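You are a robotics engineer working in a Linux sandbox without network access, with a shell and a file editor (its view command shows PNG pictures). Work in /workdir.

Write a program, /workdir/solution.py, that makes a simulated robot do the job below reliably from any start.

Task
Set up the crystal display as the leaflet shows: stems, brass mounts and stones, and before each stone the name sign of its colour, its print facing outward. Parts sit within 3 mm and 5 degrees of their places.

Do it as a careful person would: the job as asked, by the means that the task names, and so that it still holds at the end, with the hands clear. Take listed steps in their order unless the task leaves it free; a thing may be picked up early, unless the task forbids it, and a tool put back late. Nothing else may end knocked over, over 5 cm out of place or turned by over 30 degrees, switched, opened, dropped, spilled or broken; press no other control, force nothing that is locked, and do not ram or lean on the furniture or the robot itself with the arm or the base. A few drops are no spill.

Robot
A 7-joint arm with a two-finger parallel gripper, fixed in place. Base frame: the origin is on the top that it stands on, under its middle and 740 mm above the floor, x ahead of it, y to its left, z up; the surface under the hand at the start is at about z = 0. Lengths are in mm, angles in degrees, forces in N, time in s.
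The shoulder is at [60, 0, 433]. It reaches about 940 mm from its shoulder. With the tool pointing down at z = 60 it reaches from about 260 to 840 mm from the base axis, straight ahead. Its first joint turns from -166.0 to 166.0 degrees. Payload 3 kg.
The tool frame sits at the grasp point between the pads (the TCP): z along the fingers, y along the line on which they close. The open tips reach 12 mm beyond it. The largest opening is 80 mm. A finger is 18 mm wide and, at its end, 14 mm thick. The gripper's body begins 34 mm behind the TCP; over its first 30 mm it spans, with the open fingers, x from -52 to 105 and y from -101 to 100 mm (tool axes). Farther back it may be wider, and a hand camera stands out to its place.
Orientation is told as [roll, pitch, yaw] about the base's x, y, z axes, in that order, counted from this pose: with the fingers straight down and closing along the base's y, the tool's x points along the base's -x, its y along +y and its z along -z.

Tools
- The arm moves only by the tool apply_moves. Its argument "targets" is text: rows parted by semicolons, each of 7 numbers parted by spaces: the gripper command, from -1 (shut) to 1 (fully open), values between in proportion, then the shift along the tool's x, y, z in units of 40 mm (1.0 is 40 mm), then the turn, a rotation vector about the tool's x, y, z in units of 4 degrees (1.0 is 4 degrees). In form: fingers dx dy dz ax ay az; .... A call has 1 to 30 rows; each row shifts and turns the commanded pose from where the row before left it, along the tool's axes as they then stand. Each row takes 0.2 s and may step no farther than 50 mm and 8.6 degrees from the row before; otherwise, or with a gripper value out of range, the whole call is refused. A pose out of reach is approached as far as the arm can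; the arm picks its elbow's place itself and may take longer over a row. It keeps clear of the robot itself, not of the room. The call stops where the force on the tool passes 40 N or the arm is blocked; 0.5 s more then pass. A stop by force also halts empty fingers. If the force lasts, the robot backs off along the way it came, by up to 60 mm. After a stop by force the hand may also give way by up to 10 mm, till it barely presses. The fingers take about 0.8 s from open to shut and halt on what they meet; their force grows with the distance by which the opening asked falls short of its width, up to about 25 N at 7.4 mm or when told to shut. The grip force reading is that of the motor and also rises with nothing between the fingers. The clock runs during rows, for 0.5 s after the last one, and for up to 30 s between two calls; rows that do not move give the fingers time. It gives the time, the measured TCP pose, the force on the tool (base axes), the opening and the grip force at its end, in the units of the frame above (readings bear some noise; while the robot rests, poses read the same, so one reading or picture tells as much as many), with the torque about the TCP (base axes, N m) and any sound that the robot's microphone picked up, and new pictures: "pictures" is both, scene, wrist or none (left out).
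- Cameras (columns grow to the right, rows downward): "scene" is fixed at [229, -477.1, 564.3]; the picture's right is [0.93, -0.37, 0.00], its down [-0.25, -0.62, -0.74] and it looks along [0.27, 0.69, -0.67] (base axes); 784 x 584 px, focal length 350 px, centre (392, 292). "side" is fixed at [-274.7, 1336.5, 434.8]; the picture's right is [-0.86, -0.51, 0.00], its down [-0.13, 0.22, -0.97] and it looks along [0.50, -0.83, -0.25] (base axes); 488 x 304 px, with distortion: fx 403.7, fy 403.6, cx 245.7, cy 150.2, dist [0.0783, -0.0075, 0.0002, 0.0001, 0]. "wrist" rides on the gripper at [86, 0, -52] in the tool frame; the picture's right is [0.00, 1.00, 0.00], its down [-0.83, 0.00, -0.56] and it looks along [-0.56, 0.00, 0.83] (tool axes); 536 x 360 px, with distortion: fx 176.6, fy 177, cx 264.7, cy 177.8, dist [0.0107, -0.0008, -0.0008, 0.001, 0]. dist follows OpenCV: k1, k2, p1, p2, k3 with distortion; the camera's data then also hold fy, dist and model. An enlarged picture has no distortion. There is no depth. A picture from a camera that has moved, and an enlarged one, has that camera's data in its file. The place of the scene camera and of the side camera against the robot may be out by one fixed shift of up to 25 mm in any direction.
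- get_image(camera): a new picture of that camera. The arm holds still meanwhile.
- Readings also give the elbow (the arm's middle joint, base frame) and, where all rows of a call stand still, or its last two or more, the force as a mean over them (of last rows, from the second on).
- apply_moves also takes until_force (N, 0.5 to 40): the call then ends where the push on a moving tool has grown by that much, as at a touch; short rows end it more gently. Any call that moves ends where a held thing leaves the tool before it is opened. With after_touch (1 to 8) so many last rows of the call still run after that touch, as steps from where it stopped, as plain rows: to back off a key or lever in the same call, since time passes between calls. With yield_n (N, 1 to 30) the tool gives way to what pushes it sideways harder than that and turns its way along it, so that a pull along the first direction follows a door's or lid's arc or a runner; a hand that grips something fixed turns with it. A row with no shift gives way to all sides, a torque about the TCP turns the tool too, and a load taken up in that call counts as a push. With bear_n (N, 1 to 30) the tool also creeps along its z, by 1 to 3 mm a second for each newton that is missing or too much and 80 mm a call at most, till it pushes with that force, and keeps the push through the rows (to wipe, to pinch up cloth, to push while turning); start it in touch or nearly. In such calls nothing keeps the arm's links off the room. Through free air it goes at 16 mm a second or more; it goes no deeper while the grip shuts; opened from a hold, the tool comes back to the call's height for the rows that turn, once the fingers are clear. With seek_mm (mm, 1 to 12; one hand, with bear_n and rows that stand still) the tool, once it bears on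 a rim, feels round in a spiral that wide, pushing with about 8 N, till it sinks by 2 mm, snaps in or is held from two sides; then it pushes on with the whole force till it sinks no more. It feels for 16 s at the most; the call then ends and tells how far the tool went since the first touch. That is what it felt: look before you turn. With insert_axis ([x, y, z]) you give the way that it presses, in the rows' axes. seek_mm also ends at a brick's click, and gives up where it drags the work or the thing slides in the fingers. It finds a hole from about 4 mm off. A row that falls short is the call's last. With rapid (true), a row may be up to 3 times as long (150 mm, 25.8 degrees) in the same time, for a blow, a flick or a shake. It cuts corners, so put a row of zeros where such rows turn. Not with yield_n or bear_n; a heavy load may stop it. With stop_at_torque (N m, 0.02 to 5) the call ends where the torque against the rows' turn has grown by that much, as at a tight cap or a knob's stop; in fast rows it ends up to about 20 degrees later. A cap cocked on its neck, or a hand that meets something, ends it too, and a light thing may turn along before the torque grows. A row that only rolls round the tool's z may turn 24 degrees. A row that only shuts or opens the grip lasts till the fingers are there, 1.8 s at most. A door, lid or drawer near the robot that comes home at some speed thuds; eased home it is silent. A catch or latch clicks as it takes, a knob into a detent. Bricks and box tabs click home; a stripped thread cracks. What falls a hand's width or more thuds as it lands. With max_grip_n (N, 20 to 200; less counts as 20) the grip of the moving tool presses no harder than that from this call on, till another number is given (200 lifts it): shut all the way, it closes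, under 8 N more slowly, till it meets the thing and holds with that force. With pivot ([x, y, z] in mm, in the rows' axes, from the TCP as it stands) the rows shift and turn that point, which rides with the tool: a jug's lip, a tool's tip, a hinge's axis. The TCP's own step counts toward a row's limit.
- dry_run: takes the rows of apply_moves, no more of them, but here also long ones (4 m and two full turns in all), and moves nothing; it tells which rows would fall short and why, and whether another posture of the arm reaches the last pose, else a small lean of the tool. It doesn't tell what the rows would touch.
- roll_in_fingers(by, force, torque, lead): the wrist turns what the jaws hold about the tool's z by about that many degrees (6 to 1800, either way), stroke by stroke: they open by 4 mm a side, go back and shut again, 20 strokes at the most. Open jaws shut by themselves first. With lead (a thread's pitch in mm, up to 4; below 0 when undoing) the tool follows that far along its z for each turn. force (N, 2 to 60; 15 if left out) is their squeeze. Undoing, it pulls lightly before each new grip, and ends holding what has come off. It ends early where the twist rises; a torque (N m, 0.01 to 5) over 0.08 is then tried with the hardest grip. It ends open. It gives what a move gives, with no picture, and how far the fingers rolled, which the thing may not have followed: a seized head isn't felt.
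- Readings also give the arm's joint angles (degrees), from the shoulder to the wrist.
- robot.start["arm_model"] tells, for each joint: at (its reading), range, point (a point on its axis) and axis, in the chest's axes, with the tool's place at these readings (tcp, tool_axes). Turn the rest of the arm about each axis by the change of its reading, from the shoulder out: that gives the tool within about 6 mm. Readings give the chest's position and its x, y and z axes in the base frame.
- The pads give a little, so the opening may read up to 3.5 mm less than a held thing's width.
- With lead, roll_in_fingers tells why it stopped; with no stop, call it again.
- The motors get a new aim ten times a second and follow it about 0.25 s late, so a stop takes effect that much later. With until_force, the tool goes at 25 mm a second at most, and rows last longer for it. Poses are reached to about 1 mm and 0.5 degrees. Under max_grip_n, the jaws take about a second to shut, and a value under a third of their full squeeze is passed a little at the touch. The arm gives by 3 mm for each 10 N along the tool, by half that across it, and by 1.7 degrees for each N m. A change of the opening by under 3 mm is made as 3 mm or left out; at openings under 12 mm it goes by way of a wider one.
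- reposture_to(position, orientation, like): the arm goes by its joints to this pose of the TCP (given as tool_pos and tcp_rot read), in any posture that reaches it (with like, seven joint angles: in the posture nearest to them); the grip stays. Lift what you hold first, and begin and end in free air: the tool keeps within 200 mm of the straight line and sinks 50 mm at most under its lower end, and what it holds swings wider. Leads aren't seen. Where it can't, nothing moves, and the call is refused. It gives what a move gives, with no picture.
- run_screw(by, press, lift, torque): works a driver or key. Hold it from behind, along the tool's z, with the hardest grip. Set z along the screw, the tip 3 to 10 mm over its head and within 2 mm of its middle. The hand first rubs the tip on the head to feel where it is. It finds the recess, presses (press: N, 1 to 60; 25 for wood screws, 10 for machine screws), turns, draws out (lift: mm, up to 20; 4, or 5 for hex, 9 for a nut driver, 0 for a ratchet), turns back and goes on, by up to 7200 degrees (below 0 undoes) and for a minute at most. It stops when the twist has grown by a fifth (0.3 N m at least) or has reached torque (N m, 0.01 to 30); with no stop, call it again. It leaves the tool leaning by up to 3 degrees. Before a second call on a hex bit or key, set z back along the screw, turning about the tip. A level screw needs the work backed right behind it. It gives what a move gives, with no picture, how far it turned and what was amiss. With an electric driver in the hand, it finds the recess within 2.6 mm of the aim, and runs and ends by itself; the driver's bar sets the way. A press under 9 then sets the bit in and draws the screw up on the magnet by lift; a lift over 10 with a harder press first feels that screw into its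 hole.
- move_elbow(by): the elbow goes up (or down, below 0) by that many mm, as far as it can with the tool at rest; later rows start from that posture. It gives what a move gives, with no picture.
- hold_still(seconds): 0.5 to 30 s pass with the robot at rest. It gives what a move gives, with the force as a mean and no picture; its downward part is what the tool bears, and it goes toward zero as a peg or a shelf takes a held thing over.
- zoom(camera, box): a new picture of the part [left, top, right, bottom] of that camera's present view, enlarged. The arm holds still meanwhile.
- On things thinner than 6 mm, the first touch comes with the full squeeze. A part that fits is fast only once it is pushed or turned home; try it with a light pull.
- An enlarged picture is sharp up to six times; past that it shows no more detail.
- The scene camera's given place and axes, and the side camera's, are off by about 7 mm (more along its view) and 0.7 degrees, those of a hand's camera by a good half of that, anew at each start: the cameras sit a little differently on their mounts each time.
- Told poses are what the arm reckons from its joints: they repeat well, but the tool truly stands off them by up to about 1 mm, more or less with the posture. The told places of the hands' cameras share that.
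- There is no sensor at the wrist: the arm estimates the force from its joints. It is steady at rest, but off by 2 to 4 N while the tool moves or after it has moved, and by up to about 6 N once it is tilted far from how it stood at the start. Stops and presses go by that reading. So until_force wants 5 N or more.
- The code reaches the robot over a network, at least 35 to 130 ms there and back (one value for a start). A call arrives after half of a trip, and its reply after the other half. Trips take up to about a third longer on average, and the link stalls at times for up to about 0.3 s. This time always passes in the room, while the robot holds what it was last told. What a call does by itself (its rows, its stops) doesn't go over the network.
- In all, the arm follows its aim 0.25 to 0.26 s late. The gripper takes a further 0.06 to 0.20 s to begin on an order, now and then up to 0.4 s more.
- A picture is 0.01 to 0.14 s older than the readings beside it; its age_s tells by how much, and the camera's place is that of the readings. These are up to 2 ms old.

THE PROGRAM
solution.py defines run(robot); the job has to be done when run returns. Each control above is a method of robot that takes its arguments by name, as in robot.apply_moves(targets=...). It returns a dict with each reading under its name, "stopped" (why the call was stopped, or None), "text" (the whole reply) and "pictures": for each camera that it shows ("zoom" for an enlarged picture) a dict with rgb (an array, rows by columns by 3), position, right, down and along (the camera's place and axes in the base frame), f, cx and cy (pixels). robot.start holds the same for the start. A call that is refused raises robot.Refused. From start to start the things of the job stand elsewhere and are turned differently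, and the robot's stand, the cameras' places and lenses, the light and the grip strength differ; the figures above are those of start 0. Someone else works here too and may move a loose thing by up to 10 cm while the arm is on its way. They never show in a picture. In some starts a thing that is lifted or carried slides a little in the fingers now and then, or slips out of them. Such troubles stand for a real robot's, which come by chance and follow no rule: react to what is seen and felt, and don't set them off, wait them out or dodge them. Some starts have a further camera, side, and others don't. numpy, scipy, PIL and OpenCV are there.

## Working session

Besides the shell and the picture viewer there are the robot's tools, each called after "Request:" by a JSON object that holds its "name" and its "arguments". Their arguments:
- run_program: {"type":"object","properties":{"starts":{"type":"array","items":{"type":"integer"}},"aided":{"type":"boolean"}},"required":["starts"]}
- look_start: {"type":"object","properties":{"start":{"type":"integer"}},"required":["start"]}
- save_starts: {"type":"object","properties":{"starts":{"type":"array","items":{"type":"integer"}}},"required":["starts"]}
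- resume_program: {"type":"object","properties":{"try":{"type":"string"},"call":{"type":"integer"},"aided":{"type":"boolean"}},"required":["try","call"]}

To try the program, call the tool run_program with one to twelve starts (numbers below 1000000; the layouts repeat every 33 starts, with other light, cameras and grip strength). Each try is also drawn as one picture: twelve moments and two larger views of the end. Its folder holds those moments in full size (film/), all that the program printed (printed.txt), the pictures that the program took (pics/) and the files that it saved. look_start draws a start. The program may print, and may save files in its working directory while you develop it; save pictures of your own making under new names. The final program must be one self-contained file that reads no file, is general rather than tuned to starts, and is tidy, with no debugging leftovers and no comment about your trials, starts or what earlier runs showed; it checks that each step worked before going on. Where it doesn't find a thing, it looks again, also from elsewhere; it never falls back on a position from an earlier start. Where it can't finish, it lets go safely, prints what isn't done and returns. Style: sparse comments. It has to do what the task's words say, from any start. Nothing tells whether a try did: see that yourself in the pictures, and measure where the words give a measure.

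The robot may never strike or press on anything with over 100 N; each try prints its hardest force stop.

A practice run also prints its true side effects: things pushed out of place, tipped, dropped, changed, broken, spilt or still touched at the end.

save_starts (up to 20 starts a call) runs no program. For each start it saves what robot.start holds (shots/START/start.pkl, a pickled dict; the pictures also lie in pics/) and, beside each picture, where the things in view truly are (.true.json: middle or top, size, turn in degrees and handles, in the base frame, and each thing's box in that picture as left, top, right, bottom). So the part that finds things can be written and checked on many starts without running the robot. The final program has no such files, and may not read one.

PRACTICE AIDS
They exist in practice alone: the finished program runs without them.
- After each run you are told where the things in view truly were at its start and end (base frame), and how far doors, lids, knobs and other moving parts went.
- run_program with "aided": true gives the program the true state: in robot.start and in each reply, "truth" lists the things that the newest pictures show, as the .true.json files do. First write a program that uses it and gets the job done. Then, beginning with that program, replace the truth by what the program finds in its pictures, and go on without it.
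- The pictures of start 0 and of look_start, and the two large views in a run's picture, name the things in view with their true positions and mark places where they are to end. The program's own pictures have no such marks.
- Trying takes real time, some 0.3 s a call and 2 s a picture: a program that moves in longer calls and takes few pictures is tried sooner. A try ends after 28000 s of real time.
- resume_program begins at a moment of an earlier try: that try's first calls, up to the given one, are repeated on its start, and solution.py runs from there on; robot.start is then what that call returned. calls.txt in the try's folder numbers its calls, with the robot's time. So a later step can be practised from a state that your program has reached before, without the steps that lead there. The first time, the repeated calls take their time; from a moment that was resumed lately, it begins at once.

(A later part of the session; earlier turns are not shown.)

```bash
cd /workdir && cat src/55_grasp.py
```

```text
# ---------------------------------------------------------------- choosing grasps

HOVER = 22.0


def shortfall(gap, enough):
    return np.maximum(0, 1 - gap / enough) ** 2


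def within_reach(poses):
    wrist = poses[:, :3, 3] - 207 * poses[:, :3, 2]
    return np.linalg.norm(wrist - SHOULDER, axis=1) < 810


class Visit(NamedTuple):
    """How the tool takes or sets down a part; both ways lead from that spot out into free air."""
    cost: float
    turn: float
    at: np.ndarray
    empty: list
    loaded: list
    q_empty: np.ndarray
    q_loaded: np.ndarray


class Site:
    """A pose at which a part is taken or set down, among the things around it."""

    def __init__(self, scene, part, T, rise, margin, seat=None, avoid=()):
        self.kind, self.T, self.rise, self.margin, self.seat, self.avoid = part.kind, T, rise, margin, seat, avoid
        self.blocks, self.low = scene.blocks(part) + scene.room, [scene.low]
        self.own = [b.moved(T) for b in part.shape.blocks]
        self.turned = np.array([T @ upright(0, 0, 0, t) for t in part.kind.turns])

    def drop(self, grip):
        return 0.0 if self.seat is None else grip.drop

    def screen(self, grip, helds):
        """Tool poses for each hold and each turn of the part, and what they cost the hand alone."""
        poses = (self.turned @ np.linalg.inv(helds)[:, None]).reshape(-1, 4, 4)
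        poses[:, 2, 3] += self.drop(grip)
        tilt = np.degrees(np.arccos(np.clip(-poses[:, 2, 2], -1, 1)))
        costs = np.where((tilt < 72) & (abs(poses[:, 2, 1]) < 0.35) & within_reach(poses), (tilt / 42) ** 2, np.inf)
        costs += 6 * abs(poses[:, 2, 1])
        for T, price in self.avoid:
            costs[(abs(poses - T)[:, :3] < [0.2, 0.2, 0.2, 20]).all((1, 2))] += price
        for balls, blocks, least, price in (
                (finger_balls(grip.width + 2 * self.margin), self.blocks, 0.8, lambda gap: 2 * shortfall(gap, 5)),
                (HAND_BALLS, self.blocks, 2.5, lambda gap: 3 * shortfall(gap, 10) + shortfall(gap, 30)),
                (OPEN_HAND, GUARDED, 0.8, lambda gap: shortfall(gap, 8)),
                (HAND_BALLS, self.own * (self.seat is None), 1.5, lambda gap: 0)):
            i = np.isfinite(costs)
            gap = hand_gaps(poses[i], balls, blocks)
            costs[i] += np.where(gap > least, price(gap), np.inf)
        return poses.reshape(len(helds), -1, 4, 4), costs.reshape(len(helds), -1)

    def leg(self, start, way, balls, load, blocks):
        """The end of a straight way out into free air, its least clearance and its length."""
        steps = np.arange(0, 230, 10.0)
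        poses = np.array([shifted(start, way * s) for s in steps])
        gap, free = free_gaps(poses, balls, blocks), hand_gaps(poses, balls, self.low)
        if load is not None:
            gap = np.minimum(gap, hand_gaps(poses, load, self.blocks))
            free = np.minimum(free, hand_gaps(poses, load, self.low))
        passable = np.minimum.accumulate(gap) > 0.8
        k = np.argmax(np.minimum(np.minimum(gap, free), 22) * (steps > 10) - 0.03 * steps - 99 * ~passable)
        price = steps[k] / 300 + 2 * shortfall(min(gap[k], free[k]), 20) + 2 * shortfall(gap[:k + 1].min(), 6)
        return poses[k], price if passable[k] and gap[k] > 6 else np.inf

    def hidden(self, tool, held):
        """How much of the seat the camera can't see from a tool pose."""
        pts = self.seat + ring(12, 0, 8)
        eye = (tool @ CAMERA)[:3, 3]
        blocks = [b.moved(tool @ held) for b in self.kind.shape.blocks] + [b.grown(-1) for b in self.blocks]
        return np.any([b.hides(eye, pts) for b in blocks], 0).mean()

    def ways(self, at, held, grip):
        spread, shut = hand_balls(grip.width + 2 * self.margin), hand_balls(grip.width)
        pts = apply(held, self.kind.shape.points)
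        depth = -pts[abs(pts[:, 0]) < max(abs(pts[:, 0]).min() + 1, 30), 2].min()
        back = shifted(at, -max(depth + 20, 12) * at[:3, 2])
        risen = shifted(at, (self.rise - self.drop(grip)) * Z)
        if min(free_gaps(np.linspace(at, back, 6), spread, self.blocks).min(),
               free_gaps(np.linspace(at, risen, 6), shut, self.blocks).min()) < 0.8:
            return None
        cost, paths = 0.0, []
        for start, balls, load, blocks in ((back, spread, None, self.blocks + self.own),
                                           (risen, shut, balls_of(self.kind.shape, held), self.blocks)):
            options = []
            for way in (Z, -at[:3, 2], unit(Z - at[:3, 2]))[:1 + 2 * (at[2, 2] > -0.995)]:
                end, price = self.leg(start, way, balls, load, blocks)
                if load is not None and self.seat is not None:
                    price += 3 * min(self.hidden(T, held) for T in (start, end)) ** 2
                options.append((price, [start, end]))
            price, path = min(options, key=lambda o: o[0])
            cost, paths = cost + price, paths + [path]
        return (cost, paths) if cost < np.inf else None

    def visit(self, grip, held, start=None, limit=np.inf):
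        """The best way to hold the part here, with the part at the pose held in the tool."""
        (poses,), (costs,) = self.screen(grip, held[None])
        ranked = []
        for i in np.nonzero(costs < limit)[0]:
            found = best_postures([poses[i]], self.blocks, start)
            if found:
                ranked.append((costs[i] + found[0][0], i))
        best, tried = None, 0
        for floor, i in sorted(ranked):
            if floor > (best.cost if best else limit) or tried == 4:
                break
            ways = self.ways(poses[i], held, grip)
            if not ways:
                continue
            price, (empty, loaded) = ways
            chain = [poses[i]] + empty + empty[:1] + [poses[i]] + loaded
            for effort, trail in best_postures(chain, self.blocks, start):
                tried += 1
                if not best or costs[i] + price + effort < best.cost:
                    best = Visit(costs[i] + price + effort, self.kind.turns[i], poses[i], empty, loaded,
                                 trail[2], trail[-1])
        return best

    def hold(self, grip, tilt):
        """The part's pose in the tool, which keeps its fingertips off the top that the part lies on."""
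        held, lean = grip.held(tilt), lean_of(self.T)
        if lean < 30:
            return held
        slant = np.radians(np.sign(tilt) * (abs(tilt) - lean))
        up = np.array([np.sin(slant), 0, -np.cos(slant)])
        above = apply(self.T, grip.spot)[2] - apply(self.T, self.kind.shape.points)[:, 2].min()
        sunk = (apply(held, grip.spot) - [[9, 0, 12], [-9, 0, 12]]) @ up
        return shifted(held, -up * max(0.0, sunk.max() + 1.5 - above))


class Transfer(NamedTuple):
    cost: float
    grip: Grip
    held: np.ndarray
    take: Visit
    leave: Visit


def plan_transfer(source, target, start=None, patience=25):
    """The best grasp that serves at both sites; the awkward ones are tried only if the plain ones serve badly."""
    best, tilts = None, np.arange(-175, 180, 5)
    tilts = tilts[(abs(abs(tilts) - lean_of(source.T)) < 72) & (abs(abs(tilts) - lean_of(target.T)) < 72)]
    for plain in (True, False):
        options = []
        for grip in source.kind.grips:
            some = tilts[((tilts % 10 == 0) & (grip.cost < 2)) == plain]
            if len(some) and not (best and grip.cost > best.cost - 1.5):
                helds = np.array([source.hold(grip, tilt) for tilt in some])
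                first, second = (site.screen(grip, helds)[1].min(1) for site in (source, target))
                options += [(grip.cost + a + b, b, grip, held) for a, b, held in zip(first, second, helds)
                            if a + b < np.inf]
        for floor, rest, grip, held in sorted(options, key=lambda o: o[0])[:patience * (1 if plain else 3)]:
            limit = best.cost - grip.cost - 0.4 if best else np.inf
            if best and floor > best.cost - 1.2:
                break
            take = source.visit(grip, held, start, limit - rest - 0.4)
            leave = take and target.visit(grip, held, take.q_loaded, limit - take.cost)
            if leave and (not best or grip.cost + take.cost + leave.cost < best.cost):
                best = Transfer(grip.cost + take.cost + leave.cost, grip, held, take, leave)
        if best and best.cost < 5.5:
            break
    return best


def roominess(scene, part, pts):
    """How free and how easy to reach some spots on the mat are."""
    blocks = scene.blocks(part) + [b.grown([25, 25, 200]) for b in scene.base.blocks] + [PLATE.grown(200 * Z)]
    room = np.min([b.distance(pts * [1, 1, 0] + z * Z) for b in blocks for z in (15, 85)], 0)
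    reach = abs(np.linalg.norm(pts[:, :2] - SHOULDER[:2], axis=1) - 470)
    return np.where(scene.on_mat(pts, 70), np.minimum(room, 130), -90) - 0.5 * np.maximum(reach - 90, 0)


def moved(T, shifts):
    return [shifted(T, s) for s in shifts]


class Stroke(NamedTuple):
    """How the tool moves a part without gripping it; both ways lead from the part out into free air."""
    merit: float
    pressing: bool
    q: np.ndarray
    way_in: list
    way_out: list


def stances(scene, part, rng, count):
    """Random tool poses at the origin and level ways to go, mostly square to the things around."""
    square = np.radians([0] + [yaw_of(t.T) for t in scene.things] + [np.degrees(np.arctan2(*part.T[1::-1, 2]))])
    headings = np.where(rng.random((2, count)) < 0.4, rng.uniform(0, 2 * np.pi, (2, count)),
                        rng.choice(square, (2, count)) + np.pi / 2 * rng.integers(0, 4, (2, count)))
    tilts = np.radians(rng.choice([0, 0, 0, 7, -7, 15, -15, 30, -30, 42, -42, 55, -55], count))
    poses, ways = np.tile(np.eye(4), (count, 1, 1)), about_z(headings[1])[:, :, 0]
    poses[:, :3, :3] = about_z(headings[0]) @ Rotation.from_rotvec(np.outer(tilts, Y)).as_matrix() @ DOWN
    return poses, np.where(rng.random((count, 1)) < 0.3, poses[:, :3, 1] * rng.choice([1, -1], (count, 1)), ways)


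def presses(scene, part, rng, count=12000):
    """Tool poses with the shut fingertips on top of a part, ways to go from there, and the spots that touch."""
    poses, ways = stances(scene, part, rng, count)
    slope = poses[:, 2, 0].round(3)
    tips = np.c_[np.where(slope, -9 * np.sign(slope), rng.uniform(-7, 7, count)), rng.uniform(-11, 11, count),
                 np.full(count, 12.0)]
    balls = balls_of(part.shape, part.T)
    tops = balls[:, :3] + balls[:, 3:] * Z
    tops = rng.choice(tops[tops[:, 2] > tops[:, 2].max() - (1.5 if part.holder else 25)], count)
    poses[:, :3, 3] = tops - np.einsum('nij,nj->ni', poses[:, :3, :3], tips)
    return [a[hand_gaps(poses, finger_balls(0), part.blocks) > -3] for a in (poses, ways, tips)]


def shoves(scene, part, rng, probe, count=12000):
    """The same with the probe, which is the shut fingers or a rod in them, just beside a part."""
    poses, ways = stances(scene, part, rng, count)
    pts = carried(probe, poses[:, :3, 3], poses[:, :3, :3])
    tips = pts[np.arange(count), rng.choice(np.argsort(-probe[:, 2])[:8], count)]
    poses[:, :3, 3] = (rng.choice(balls_of(part.shape, part.T)[:, :3], count) - 22 * ways - tips
                       + rng.uniform(-10, 10, (count, 3)))
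    poses[:, 2, 3] = part.points[:, 2].min() + 2.5 - (pts[:, :, 2] - probe[:, 3]).min(1)
    before, after = (np.min([b.distance(pts + (poses[:, :3, 3] + ahead * ways)[:, None]) for b in part.blocks], 0)
                     - probe[:, 3] for ahead in (0, 10))
    leading = before < before.min(1, keepdims=True) + 1.5
    tips = leading @ probe[:, :3] / leading.sum(1, keepdims=True)
    return [a[(before.min(1) > 2) & (after.min(1) < -2)] for a in (poses, ways, tips)]


def way_off(T, balls, blocks):
    """From a tool pose up into free air; if need be, backward from under something first."""
    over = shifted(T, 6 * Z)
    back = unit(-T[:3, :3] @ (balls[balls[:, 2].argmax(), :3] * [1, 0, 1] + 30 * Z) * [1, 1, 0])
    for length in (0, 30, 60, 100):
        way = [T, over] + moved(over, [length * back, length * back + 75 * Z])[not length:]
        if all(free_gaps(np.linspace(a, b, 9), balls, blocks).min() > 1.2 for a, b in zip(way, way[1:])):
            return way
    return None


def best_stroke(options, pressing, balls, blocks, start):
    """The best that the arm can make of some strokes, each a merit, a first and a last pose."""
    for merit, first, last in sorted(options, key=lambda o: -o[0])[:150]:
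        way_in = merit > -np.inf and way_off(first, balls, blocks)
        way_out = way_in and way_off(last, balls, blocks)
        for _, trail in best_postures(way_out[::-1] + way_in, blocks, start) if way_out else ():
            return Stroke(merit, pressing, trail[-1], way_in, way_out)
    return None


def plan_push(scene, part, start, rng, far, pressing, rod=None):
    """A stroke by which the shut fingers, or the balls of a rod in them, move a loose part: far, or to more room."""
    blocks, load = scene.blocks(part) + scene.room, balls_of(part.shape, part.T)
    probe, balls = (finger_balls(0), hand_balls(0)) if rod is None else (rod, np.r_[hand_balls(10), rod])
    steps = np.r_[0:20:4, 20:161:10].astype(float)
    poses, ways, tips = presses(scene, part, rng) if pressing else shoves(scene, part, rng, probe)
    clear, options = free_gaps(poses, balls, blocks), []
    aside = abs(np.cross(ways, part.middle - poses[:, :3, 3] - np.einsum('nij,nj->ni', poses[:, :3, :3], tips))[:, 2])
    aside *= 0.05 if part.kind.slim and pressing else 1
    for k in np.nonzero((clear > 1.2) & (aside < 9) & (hand_gaps(poses, HAND_BALLS, part.blocks) > 2))[0][:500]:
        T, shifts = poses[k], np.outer(steps, ways[k])
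        axis = part.T[:3, 2]
        lag = (shifts - np.outer(shifts @ axis, axis)) / 2 * (pressing and part.kind.name == 'stem')
        play = hand_gaps(moved(pose(5 * Z), shifts - lag), load, blocks)
        free = (free_gaps(moved(T, shifts), balls, blocks) > 1.2) & (play > min(play[0] - 0.5, -1.5))
        if pressing:
            free &= (abs(tips[k] - 12 * Z - lag @ T[:3, :3]) < [10.5, 14.5, 0.7]).all(1)
        room = roominess(scene, part, part.middle + shifts - lag)
        gain = room - room[0] + steps * far
        merits = np.where(np.minimum.accumulate(free) & (gain > 1.5), gain - 0.02 * steps, -np.inf)
        options.append((merits.max() + min(clear[k], 3) - aside[k] - angle(T[:3, 2], -Z) / 15,
                        T, shifted(T, shifts[merits.argmax()])))
    return best_stroke(options, pressing, balls, blocks, start)


def plan_righting(scene, sign, gain, start, rng):
    """A stroke by which shut fingers draw the top of a leaning sign back over its foot."""
    blocks = scene.blocks(sign) + scene.room
    firsts, _, tips = presses(scene, sign, rng, 5000)
    lasts = pose(-gain * sign.sway) @ firsts
    clear = np.minimum(*[free_gaps(poses, hand_balls(0), blocks) for poses in (firsts, lasts)])
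    merits = np.minimum(clear, 15) - 40 * firsts[:, 2, 2] - 0.5 * np.hypot(tips[:, 0], abs(tips[:, 1]) - 5)
    return best_stroke(zip(np.where(clear > 1.2, merits, -np.inf), firsts, lasts), True, hand_balls(0), blocks, start)


def plan_view(scene, pts, distance, start, balls, wish):
    """A posture from which the camera sees some points from about that far; wish prices the line of sight."""
    middle, blocks = pts.mean(0), scene.blocks() + scene.room
    options = []
    for yaw, tilt, scale in itertools.product(every(30), (-30, -10, 10, 30), (1, 1.35, 1.8)):
        R = turn(Z, yaw) @ turn(Y, tilt) @ DOWN
        for slant in (38, 20):
            sight = R @ turn(Y, -slant) @ Z
            T = pose(middle - sight * distance * scale - R @ CAMERA[:3, 3], R)
            options.append((wish(sight) + 3 * (scale - 1) + 0.4 * (slant < 30), T))
    poses = np.array([T for _, T in options])
    fine = within_reach(poses) & (free_gaps(poses, balls, blocks + [scene.low]) > 22)
    best = np.inf, None
    for cost, T in sorted((o for o, ok in zip(options, fine) if ok), key=lambda o: o[0]):
        if cost > best[0] - 0.3:
            break
        eye = (T @ CAMERA)[:3, 3]
        cost += 8 * np.any([b.grown(-1).hides(eye, pts) for b in blocks], 0).mean()
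        if cost < best[0] - 0.3:
            for effort, trail in best_postures([T], blocks, start):
                best = min(best, (cost + effort, trail[0]), key=lambda b: b[0])
    return best[1]


def along(way, within=15):
    return lambda sight: (angle(sight, way) / within) ** 2


def unlike(sights):
    return lambda sight: (angle(sight, -Z) / 50) ** 2 + 12 * sum(shortfall(angle(sight, s), 55) for s in sights)


def facing(*normals):
    return lambda sight: 25 * shortfall(max(-sight @ n for n in normals), 0.6) + (angle(sight, -Z) / 90) ** 2
```

```bash
cd /workdir && grep -n 'unread' dev/src_043/*.py dev/log*.py dev/truthlog.py | cut -c1-200; ls dev | grep src_; grep -h '^READ' runs/0[34]*/printed.txt | awk '{print $4, ($NF ~ /^-1/ || $NF ~ /^-0.9/)?"down":"other"}' | sort | uniq -c; grep -n -E 'pink stone' runs/047_start211/printed.txt | cut -c1-150 | head -40
```

```text
dev/src_043/47_scene.py:11:        self.drift, self.trials, self.unread = np.zeros(3), 0, False
dev/src_043/70_job.py:216:            sign.unread = miss is None
dev/src_043/70_job.py:217:            misses.append(np.zeros(len(TINTS)) if sign.unread else miss)
dev/src_043/70_job.py:244:        """Turns a sign's pose over to where the views show its name; an unread one is taken to face away."""
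dev/src_043/70_job.py:254:            sign.unread = False
dev/src_043/70_job.py:256:            sign.T = min(readings if sign.unread else readings[:1], key=lambda r: r[0])[2]
dev/src_043/80_build.py:35:        plans, either = [], (part.kind.name == 'stem' or part.unread) and lean_of(part.T) > 40
dev/src_043/80_build.py:353:        fronts = [side * p.T[:3, 0] for p in parts if p.kind is SIGN for side in (-1, 1)[:2 - p.unread]]
dev/src_043/80_build.py:373:                if part.unread and (more == 1 or not verdict):
dev/log2.py:22:_wrap(Surveyor,'read_sign',None,lambda s,r,p,v:print('READ' if len(v)>1 or p.unread else '  read',p,'unread' if p.unread else 'read','lean %.0f'%lean_of(p.T),'front',-p.T[:3,0].round(1)
src_019
src_020
src_023
src_026
src_028
src_031
src_043
      6 read down
     41 read other
23:   blob#15 pink 0.13 pink stone [ 182.3 -164.7    0. ] -1 tilt 0
42:   blob#29 pink 0.71 pink stone [ 174.9 -161.6    0. ] 0 tilt 0
45:   blob#30 pink 0.55 pink stone [ 174.  -157.5    0. ] -1 tilt 0
46:   blob#30 pink 0.12 pink stone [ 182.6 -169.1    0. ] 4 tilt 0
48:NOTICE #30 pink stone [ 174. -157.    0.]
49:STOCK [('purple', 60), ('pink', 90), ('green', 120), ('blue', 90), ('yellow', 60)] base [279.77 270.66   0.  ] 0.4131828154486237 [('green stone', 
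1869:TAKE pink stone [ 174. -157.    0.] cost 3.9 (0, 23, 43, 0.0, 0.0, (0, 0), 0.0, 0.0) tilt 29/30 lean 0 t=2081
1881:PUT pink stone [296.8 331.7 111.9] on mount t=2102
1886:TESTDROP pink stone [296. 328. 195.]
1892:Trouble: the pink stone is not where it was
1893:FORGET pink stone [299. 341. 187.] t=2115
1954:   blob#320 pink 0.23 pink stone [206.8 366.7   0. ] 0 tilt 0
1955:   blob#320 pink 0.21 pink stone [213.6 396.8   0. ] 0 tilt 0
2420:   blob#685 pink 0.48 pink stone [337.3 397.3   0. ] 0 tilt 0
2421:NOTICE #685 pink stone [337. 397.   0.]
2425:Not done: pink stone
```

```bash
cd /workdir; diff -rq src dev/src_043; grep -n 'unread' dev/src_031/*.py dev/src_028/*.py | cut -c1-190; cat dev/ed.py; sed -n 95,240p src/30_shapes.py
```

```text
Files src/30_shapes.py and dev/src_043/30_shapes.py differ
Files src/47_scene.py and dev/src_043/47_scene.py differ
Files src/55_grasp.py and dev/src_043/55_grasp.py differ
Files src/70_job.py and dev/src_043/70_job.py differ
Files src/80_build.py and dev/src_043/80_build.py differ
Files src/90_run.py and dev/src_043/90_run.py differ
dev/src_031/47_scene.py:11:        self.drift, self.trials, self.unread = np.zeros(3), 0, False
dev/src_031/70_job.py:241:        sign.unread = lettering < 2 * LETTERED
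dev/src_031/70_job.py:242:        sign.T = min(readings, key=lambda r: r[0])[2] if sign.unread else T
dev/src_031/70_job.py:243:        misses = None if sign.unread else self.print_misses(sign, view)
dev/src_031/80_build.py:33:        plans, either = [], (part.kind.name == 'stem' or part.unread) and lean_of(part.T) > 40
dev/src_031/80_build.py:328:        fronts = [side * p.home[:3, 0] for p in parts if p.kind is SIGN for side in (-1, 1)[:2 - p.unread]]
dev/src_031/80_build.py:343:            if more and part.unread:
dev/src_028/47_scene.py:11:        self.origin, self.trials, self.unread = [], 0, False
dev/src_028/70_job.py:241:        sign.unread = lettering < 2 * LETTERED
dev/src_028/70_job.py:242:        sign.T = min(readings, key=lambda r: r[0])[2] if sign.unread else T
dev/src_028/70_job.py:243:        misses = None if sign.unread else self.print_misses(sign, view)
dev/src_028/80_build.py:33:        plans, either = [], (part.kind.name == 'stem' or part.unread) and lean_of(part.T) > 40
dev/src_028/80_build.py:319:        fronts = [side * p.home[:3, 0] for p in parts if p.kind is SIGN for side in (-1, 1)[:2 - p.unread]]
dev/src_028/80_build.py:334:            if more and part.unread:
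def sub(p,*pairs):
    p='/workdir/'+(p if '/' in p else 'src/'+p+('' if p.endswith('.py') else '.py'));s=open(p).read()
    for a,b in zip(pairs[::2],pairs[1::2]):
        assert s.count(a)==1,(s.count(a),a)
        s=s.replace(a,b)
    open(p,'w').write(s)
def between(p,a,b,new):
    p='/workdir/'+(p if '/' in p else 'src/'+p+('' if p.endswith('.py') else '.py'));s=open(p).read();i=s.index(a);j=s.index(b,i) if b else len(s)
    open(p,'w').write(s[:i]+new+s[j:])
    block = box((-2, -25, 0), (2, 25, 34))
    body = np.concatenate([corners(block.grown(0.7 * (axis - 1))) for axis in (X, Y, Z)])
    printed = np.array([[-2, 23.6, 11.3], [-2, -23.6, 11.3], [-2, -23.6, 32.8], [-2, 23.6, 32.8]])
    shape = Shape([body], [block], [printed], crease=0.25)
    shape.faces = np.r_[np.eye(3), -np.eye(3)]
    return shape


def stem_shape(length):
    return Shape([lathe([(4, 0), (5, 1), (5, length - 1.2), (4, length)], 32)], [drum(5, 0, length)], crease=0.3)


def prism(sides, shoulder, height):
    return Shape([lathe([(15.35, 0), (14.55, shoulder), (0, height)], sides)], [drum(15.3, 0, height)])


def egg(radius, middle, half, taper):
    a = np.radians(np.arange(-58, 90, 9.2))
    profile = np.c_[radius * np.cos(a) * (1 - taper * np.sin(a)), middle + half * np.sin(a)]
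    bodies = [lathe(list(profile) + [(0, middle + half)], 40), lathe([(14.5, 0), (15, 0.7), (14.9, 9)], 40)]
    return Shape(bodies, [drum(radius + 0.3, 6, middle + half), drum(15.2, 0, 6)], crease=0)


# The base's frame: x from its front to its back, y to the left, origin under the middle.
BASE_TOP = 32.0
HOLE_X, SLOT_X = 18.0, -34.0
PLACES = 62.0 * np.arange(2, -3, -1)
BASE = slab(110, 320, 2, BASE_TOP,
            [ring(r, BASE_TOP, 24, HOLE_X, y) for y in PLACES for r in (5.2, 8.5)]
            + [frame(SLOT_X - 2.3, SLOT_X + 2.3, y - 25.3, y + 25.3, BASE_TOP) for y in PLACES])
STEM_RACK = slab(60, 250, 2, 37, [ring(6.3, 37, 24, 0, y) for y in range(-100, 101, 50)])
SIGN_RACK = slab(210, 75, 2, 20, [frame(x - 3.15, x + 3.15, -26.1, 26.1, 20) for x in range(-80, 81, 40)])
STEM_SEATS = [pose((0, 50 * k, 12)) for k in range(-2, 3)]
SIGN_SEATS = [pose((40 * k, 0, 11)) for k in range(-2, 3)]

MAT_HALF = np.array([378.0, 578.5])
MAT = slab(*2 * MAT_HALF, 0, 0.2)

SHEET_WIDTH, SHEET_HEIGHT, SHEET_LEAN = 424.0, 304.0, 29.5
SHEET = pose(R=turn(Y, SHEET_LEAN - 90))
LEAFLET = Shape([apply(SHEET, corners(box((0, -SHEET_WIDTH / 2, -1), (SHEET_HEIGHT, SHEET_WIDTH / 2, 0))))],
                [box((0, -SHEET_WIDTH / 2, -120), (SHEET_HEIGHT, SHEET_WIDTH / 2, 0)).moved(SHEET)])
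LEAFLET_FOOT = box((0, -210, 0), (190, 210, 3))

PLATE = box((-200, -135, 70), (150, 215, 100))
STAND = [PLATE, drum(110, 0, 70), drum(35, 100, 1500, -172, 170), drum(75, 100, 245, 60),
         box((-100, -98, 100), (60, 98, 240))]
GUARDED = [PLATE.grown(1), drum(102, 100, 270, 60)]


class Grip(NamedTuple):
    """Where the fingers close: their turn about the part's axis, the spot on the part and its width there.

    The spot lies at pad (across, along) on the fingers; with a drop the part is let go that far above its seat.
    With a roll of 90 degrees they close along the axis."""
    yaw: float
    height: float
    width: float
    cost: float = 0.0
    aside: float = 0.0
    pad: tuple = (0, 0)
    drop: float = 0.0
    roll: float = 0.0

    @property
    def spot(self):
        return turn(Z, self.yaw) @ [self.aside, 0, self.height]

    @property
    def edge_on(self):
        """Whether the wrist camera sees only the rim of the sign that is held."""
        return self.width < 5

    @property
    def perches(self):
        """Whether the fingers may come down on a sign's neighbours before it is home."""
        return self.drop > 0 and self.width > 20

    def held(self, tilt):
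        """The part's pose in the tool, which leans by the tilt about its closing line."""
        R = turn(Z, self.yaw) @ turn(X, self.roll) @ turn(Y, tilt) @ DOWN
        return inv(pose(self.spot - R @ [self.pad[0], 0, self.pad[1]], R))


class Kind(NamedTuple):
    """A sort of part: its shape, the turns that leave it the same, its grips and how deep it sits in its seat."""
    name: str
    shape: Shape
    turns: np.ndarray
    grips: list
    depth: float

    @property
    def round(self):
        return self.turns is ANY

    @property
    def slim(self):
        return self.name in ('sign', 'stem')


def every(step):
    return np.arange(0, 360, step, dtype=float)


def with_tips(*grips):
    """The grips, also with the part nearer to the fingers' tips and corners."""
    return [g._replace(pad=pad, cost=g.cost + cost) for g in grips
            for pad, cost in (((0, 0), 0), ((0, 6), 1), ((5, 7), 3), ((-5, 7), 3))]


def sign_grips():
    faces = with_tips(*[Grip(90, 28, 4, 2 * (aside != 0), aside) for aside in (0, -17, 17)])
    faces.append(Grip(90, 28, 4, 1.5, pad=(0, 12), drop=6))
    ends = [Grip(0, 28, 50, 2.5), Grip(0, 28, 50, 6, pad=(0, 12), drop=9), Grip(0, 6, 50, 5),
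            Grip(0, 17, 34, 4, roll=90)]
    return [g._replace(yaw=g.yaw + flip) for g in faces + ends for flip in (0, 180)]


def crystal(sides, shoulder, height, grip):
    grips = [Grip(45, grip, 20.9)] if sides == 4 else [Grip(0, grip, 25.6), Grip(90, grip, 29.4, 2.5)]
    return Kind('stone', prism(sides, shoulder, height), every(360 / sides), with_tips(*grips), 6.0)


ANY = every(15)
SIGN = Kind('sign', sign_shape(), every(360), sign_grips(), 9.0)
STEM_LENGTHS = (60, 60, 90, 90, 120)
STEM_GRIPS = {22: 0, 14: 0.3, 5: 1.5, 34: 2.5, 50: 3}
STEMS = {n: Kind('stem', stem_shape(n), ANY, [Grip(0, n - h, 10, c) for h, c in STEM_GRIPS.items() if n - h > 30], 18.0)
         for n in set(STEM_LENGTHS)}
MOUNT = Kind('mount', Shape([lathe([(12, 14), (19.5, 20), (19.5, 26.2)]), lathe([(12, 0), (12, 14)])],
                            [drum(19.5, 18, 26.2), drum(12, 0, 18)], [ring(16.5, 26.2), ring(5.3, 0, 24)[::-1]]),
             ANY, with_tips(Grip(0, 23, 39)) + [Grip(0, 5, 24, 5, pad=(0, 8))], 12.0)
STONES = {
    'purple': crystal(6, 48, 66, 37),
    'pink': Kind('stone', egg(21.7, 22, 21.6, 0), ANY, with_tips(Grip(0, 23, 43)), 6.0),
    'green': Kind('stone', egg(20, 27, 30.7, 0.077), ANY, with_tips(Grip(0, 27, 40)), 6.0),
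    'blue': crystal(4, 58, 70, 42),
    'yellow': crystal(6, 32, 52, 24),
}
LOOSE = [(MOUNT, None)] + [(kind, colour) for colour, kind in STONES.items()]
INVENTORY = LOOSE + LOOSE[:1] * 4 + [(SIGN, colour) for colour in STONES] + [(STEMS[n], None) for n in STEM_LENGTHS]
HUES = {'purple': 280, 'pink': 352, 'green': 140, 'blue': 226, 'yellow': 42}
# How warm and how green each sign's print is against the grey mat; brass is like the last.
TINTS = {'purple': (0.1, -0.75), 'pink': (0.55, -0.5), 'green': (0.2, 0.85), 'blue': (-0.1, -0.25),
         'yellow': (1.5, 0.8)}
```

```bash
cd /workdir && for s in 211 212 213 214 215 216; do echo "== $s"; grep -E '^(TESTDROP (mount|.* stone)|PUT (mount|.* stone).* on mat)' runs/047_start$s/printed.txt | sed -E 's/  +/ /g; s/ t=.*//' | tr '\n' ';' | cut -c1-900; echo; done; cat dev/e42.py; cat dev/restore.py | cut -c1-220
```

```text
== 211
TESTDROP mount [380. 282. 175.];PUT mount [117.4 565.9 35.7] on mat;TESTDROP purple stone [446. 198. 157.];PUT purple stone [ 31.1 399.8 27.3] on mat;TESTDROP yellow stone [356. 135. 149.];TESTDROP pink stone [296. 328. 195.];

== 212
TESTDROP mount [ 364. -114. 132.];TESTDROP mount [531. 75. 152.];TESTDROP purple stone [ 446. -214. 166.];TESTDROP green stone [420. -66. 240.];

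== 213
TESTDROP mount [260. 72. 130.];PUT mount [475.3 352.8 35.7] on mat;TESTDROP pink stone [ 395. -255. 194.];

== 214
TESTDROP mount [517. 88. 124.];PUT mount [304. 313.4 35.7] on mat;TESTDROP mount [397. -40. 145.];TESTDROP mount [562. 60. 192.];TESTDROP yellow stone [294. -74. 142.];

== 215
TESTDROP mount [387. 68. 186.];TESTDROP purple stone [293. 66. 185.];TESTDROP pink stone [332. 21. 193.];PUT purple stone [291.4 413.6 27.3] on mat;PUT purple stone [345.8 441.2 27.3] on mat;PUT mount [ 313.1 -303.9 0. ] on mat;TESTDROP pink stone [333. 35. 194.];

== 216
TESTDROP mount [ 60. -260. 114.];PUT mount [ -58.5 -352.7 35.7] on mat;TESTDROP mount [ 246. -126. 179.];PUT mount [472.6 172.7 35.7] on mat;TESTDROP purple stone [ 240. -123. 199.];TESTDROP pink stone [ 352. -447. 204.];TESTDROP blue stone [ 242. -558. 165.];TESTDROP green stone [ 348. -482. 195.];


def build(self):
    self.places = places_of(self.take_stock())
    signs = self.places[:5]
    self.make_room()
    signs.sort(key=self.urgency)
    self.complete(signs)
    self.attempt(self.inspect)
    self.places = signs
Builder.build=build

def restore(B,run):
    d=pickle.load(open('/workdir/runs/%s/shots.pkl'%run,'rb'));sc=d[2];B.arm.error=d[1];del d
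    if 'wrist' not in (B.arm.robot.start.get('pictures') or {}): B.arm.robot.start['pictures']=B.arm.robot.get_image(camera='wrist')['pictures']
    S=B.scene=Scene.__new__(Scene);S.table=sc['table'];S.mat=sc['mat']
    S.things=[Thing(s,T) for s,T in zip((LEAFLET,BASE,STEM_RACK,SIGN_RACK),sc['things'])];S.leaflet,S.base,S.stem_rack,S.sign_rack=S.things;S.parts=[]
    S.room=[under(0),box((MAT_HALF[0]+12,-2000,0),(2000,2000,2000)).moved(S.table)]
    B.places=places_of([('purple',60),('pink',90),('green',120),('blue',90),('yellow',60)])
    for p in B.places:
        p.part=Thing(p.kind.shape,p.seat,p.kind,p.colour,B.holder(p));S.parts.append(p.part)
def column(B,stone,tag,wait=0):
    if wait: B.arm.robot.hold_still(seconds=wait)
    mount=stone.holder;stem=mount.holder;base=B.scene.base
    v=B.arm.look(np.r_[stone.points,stone.middle*[1,1,0]+ring(45,32,8)]);B.check_seat(base,v)
    out=[]
    for p in (stone,mount):
        f=_fit(p.shape,p.home,[v],FREE[:2],(4,4),B.scene.blocks(p),(3,3));out.append(apply(f.T-p.home,p.shape.middle)[:2])
        if p is stone: p.T=f.T
    print('COL',tag,'stone',out[0],'mount',out[1],'true',true_of(stone.kind,stone.colour,stone.middle)['centre'])
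```

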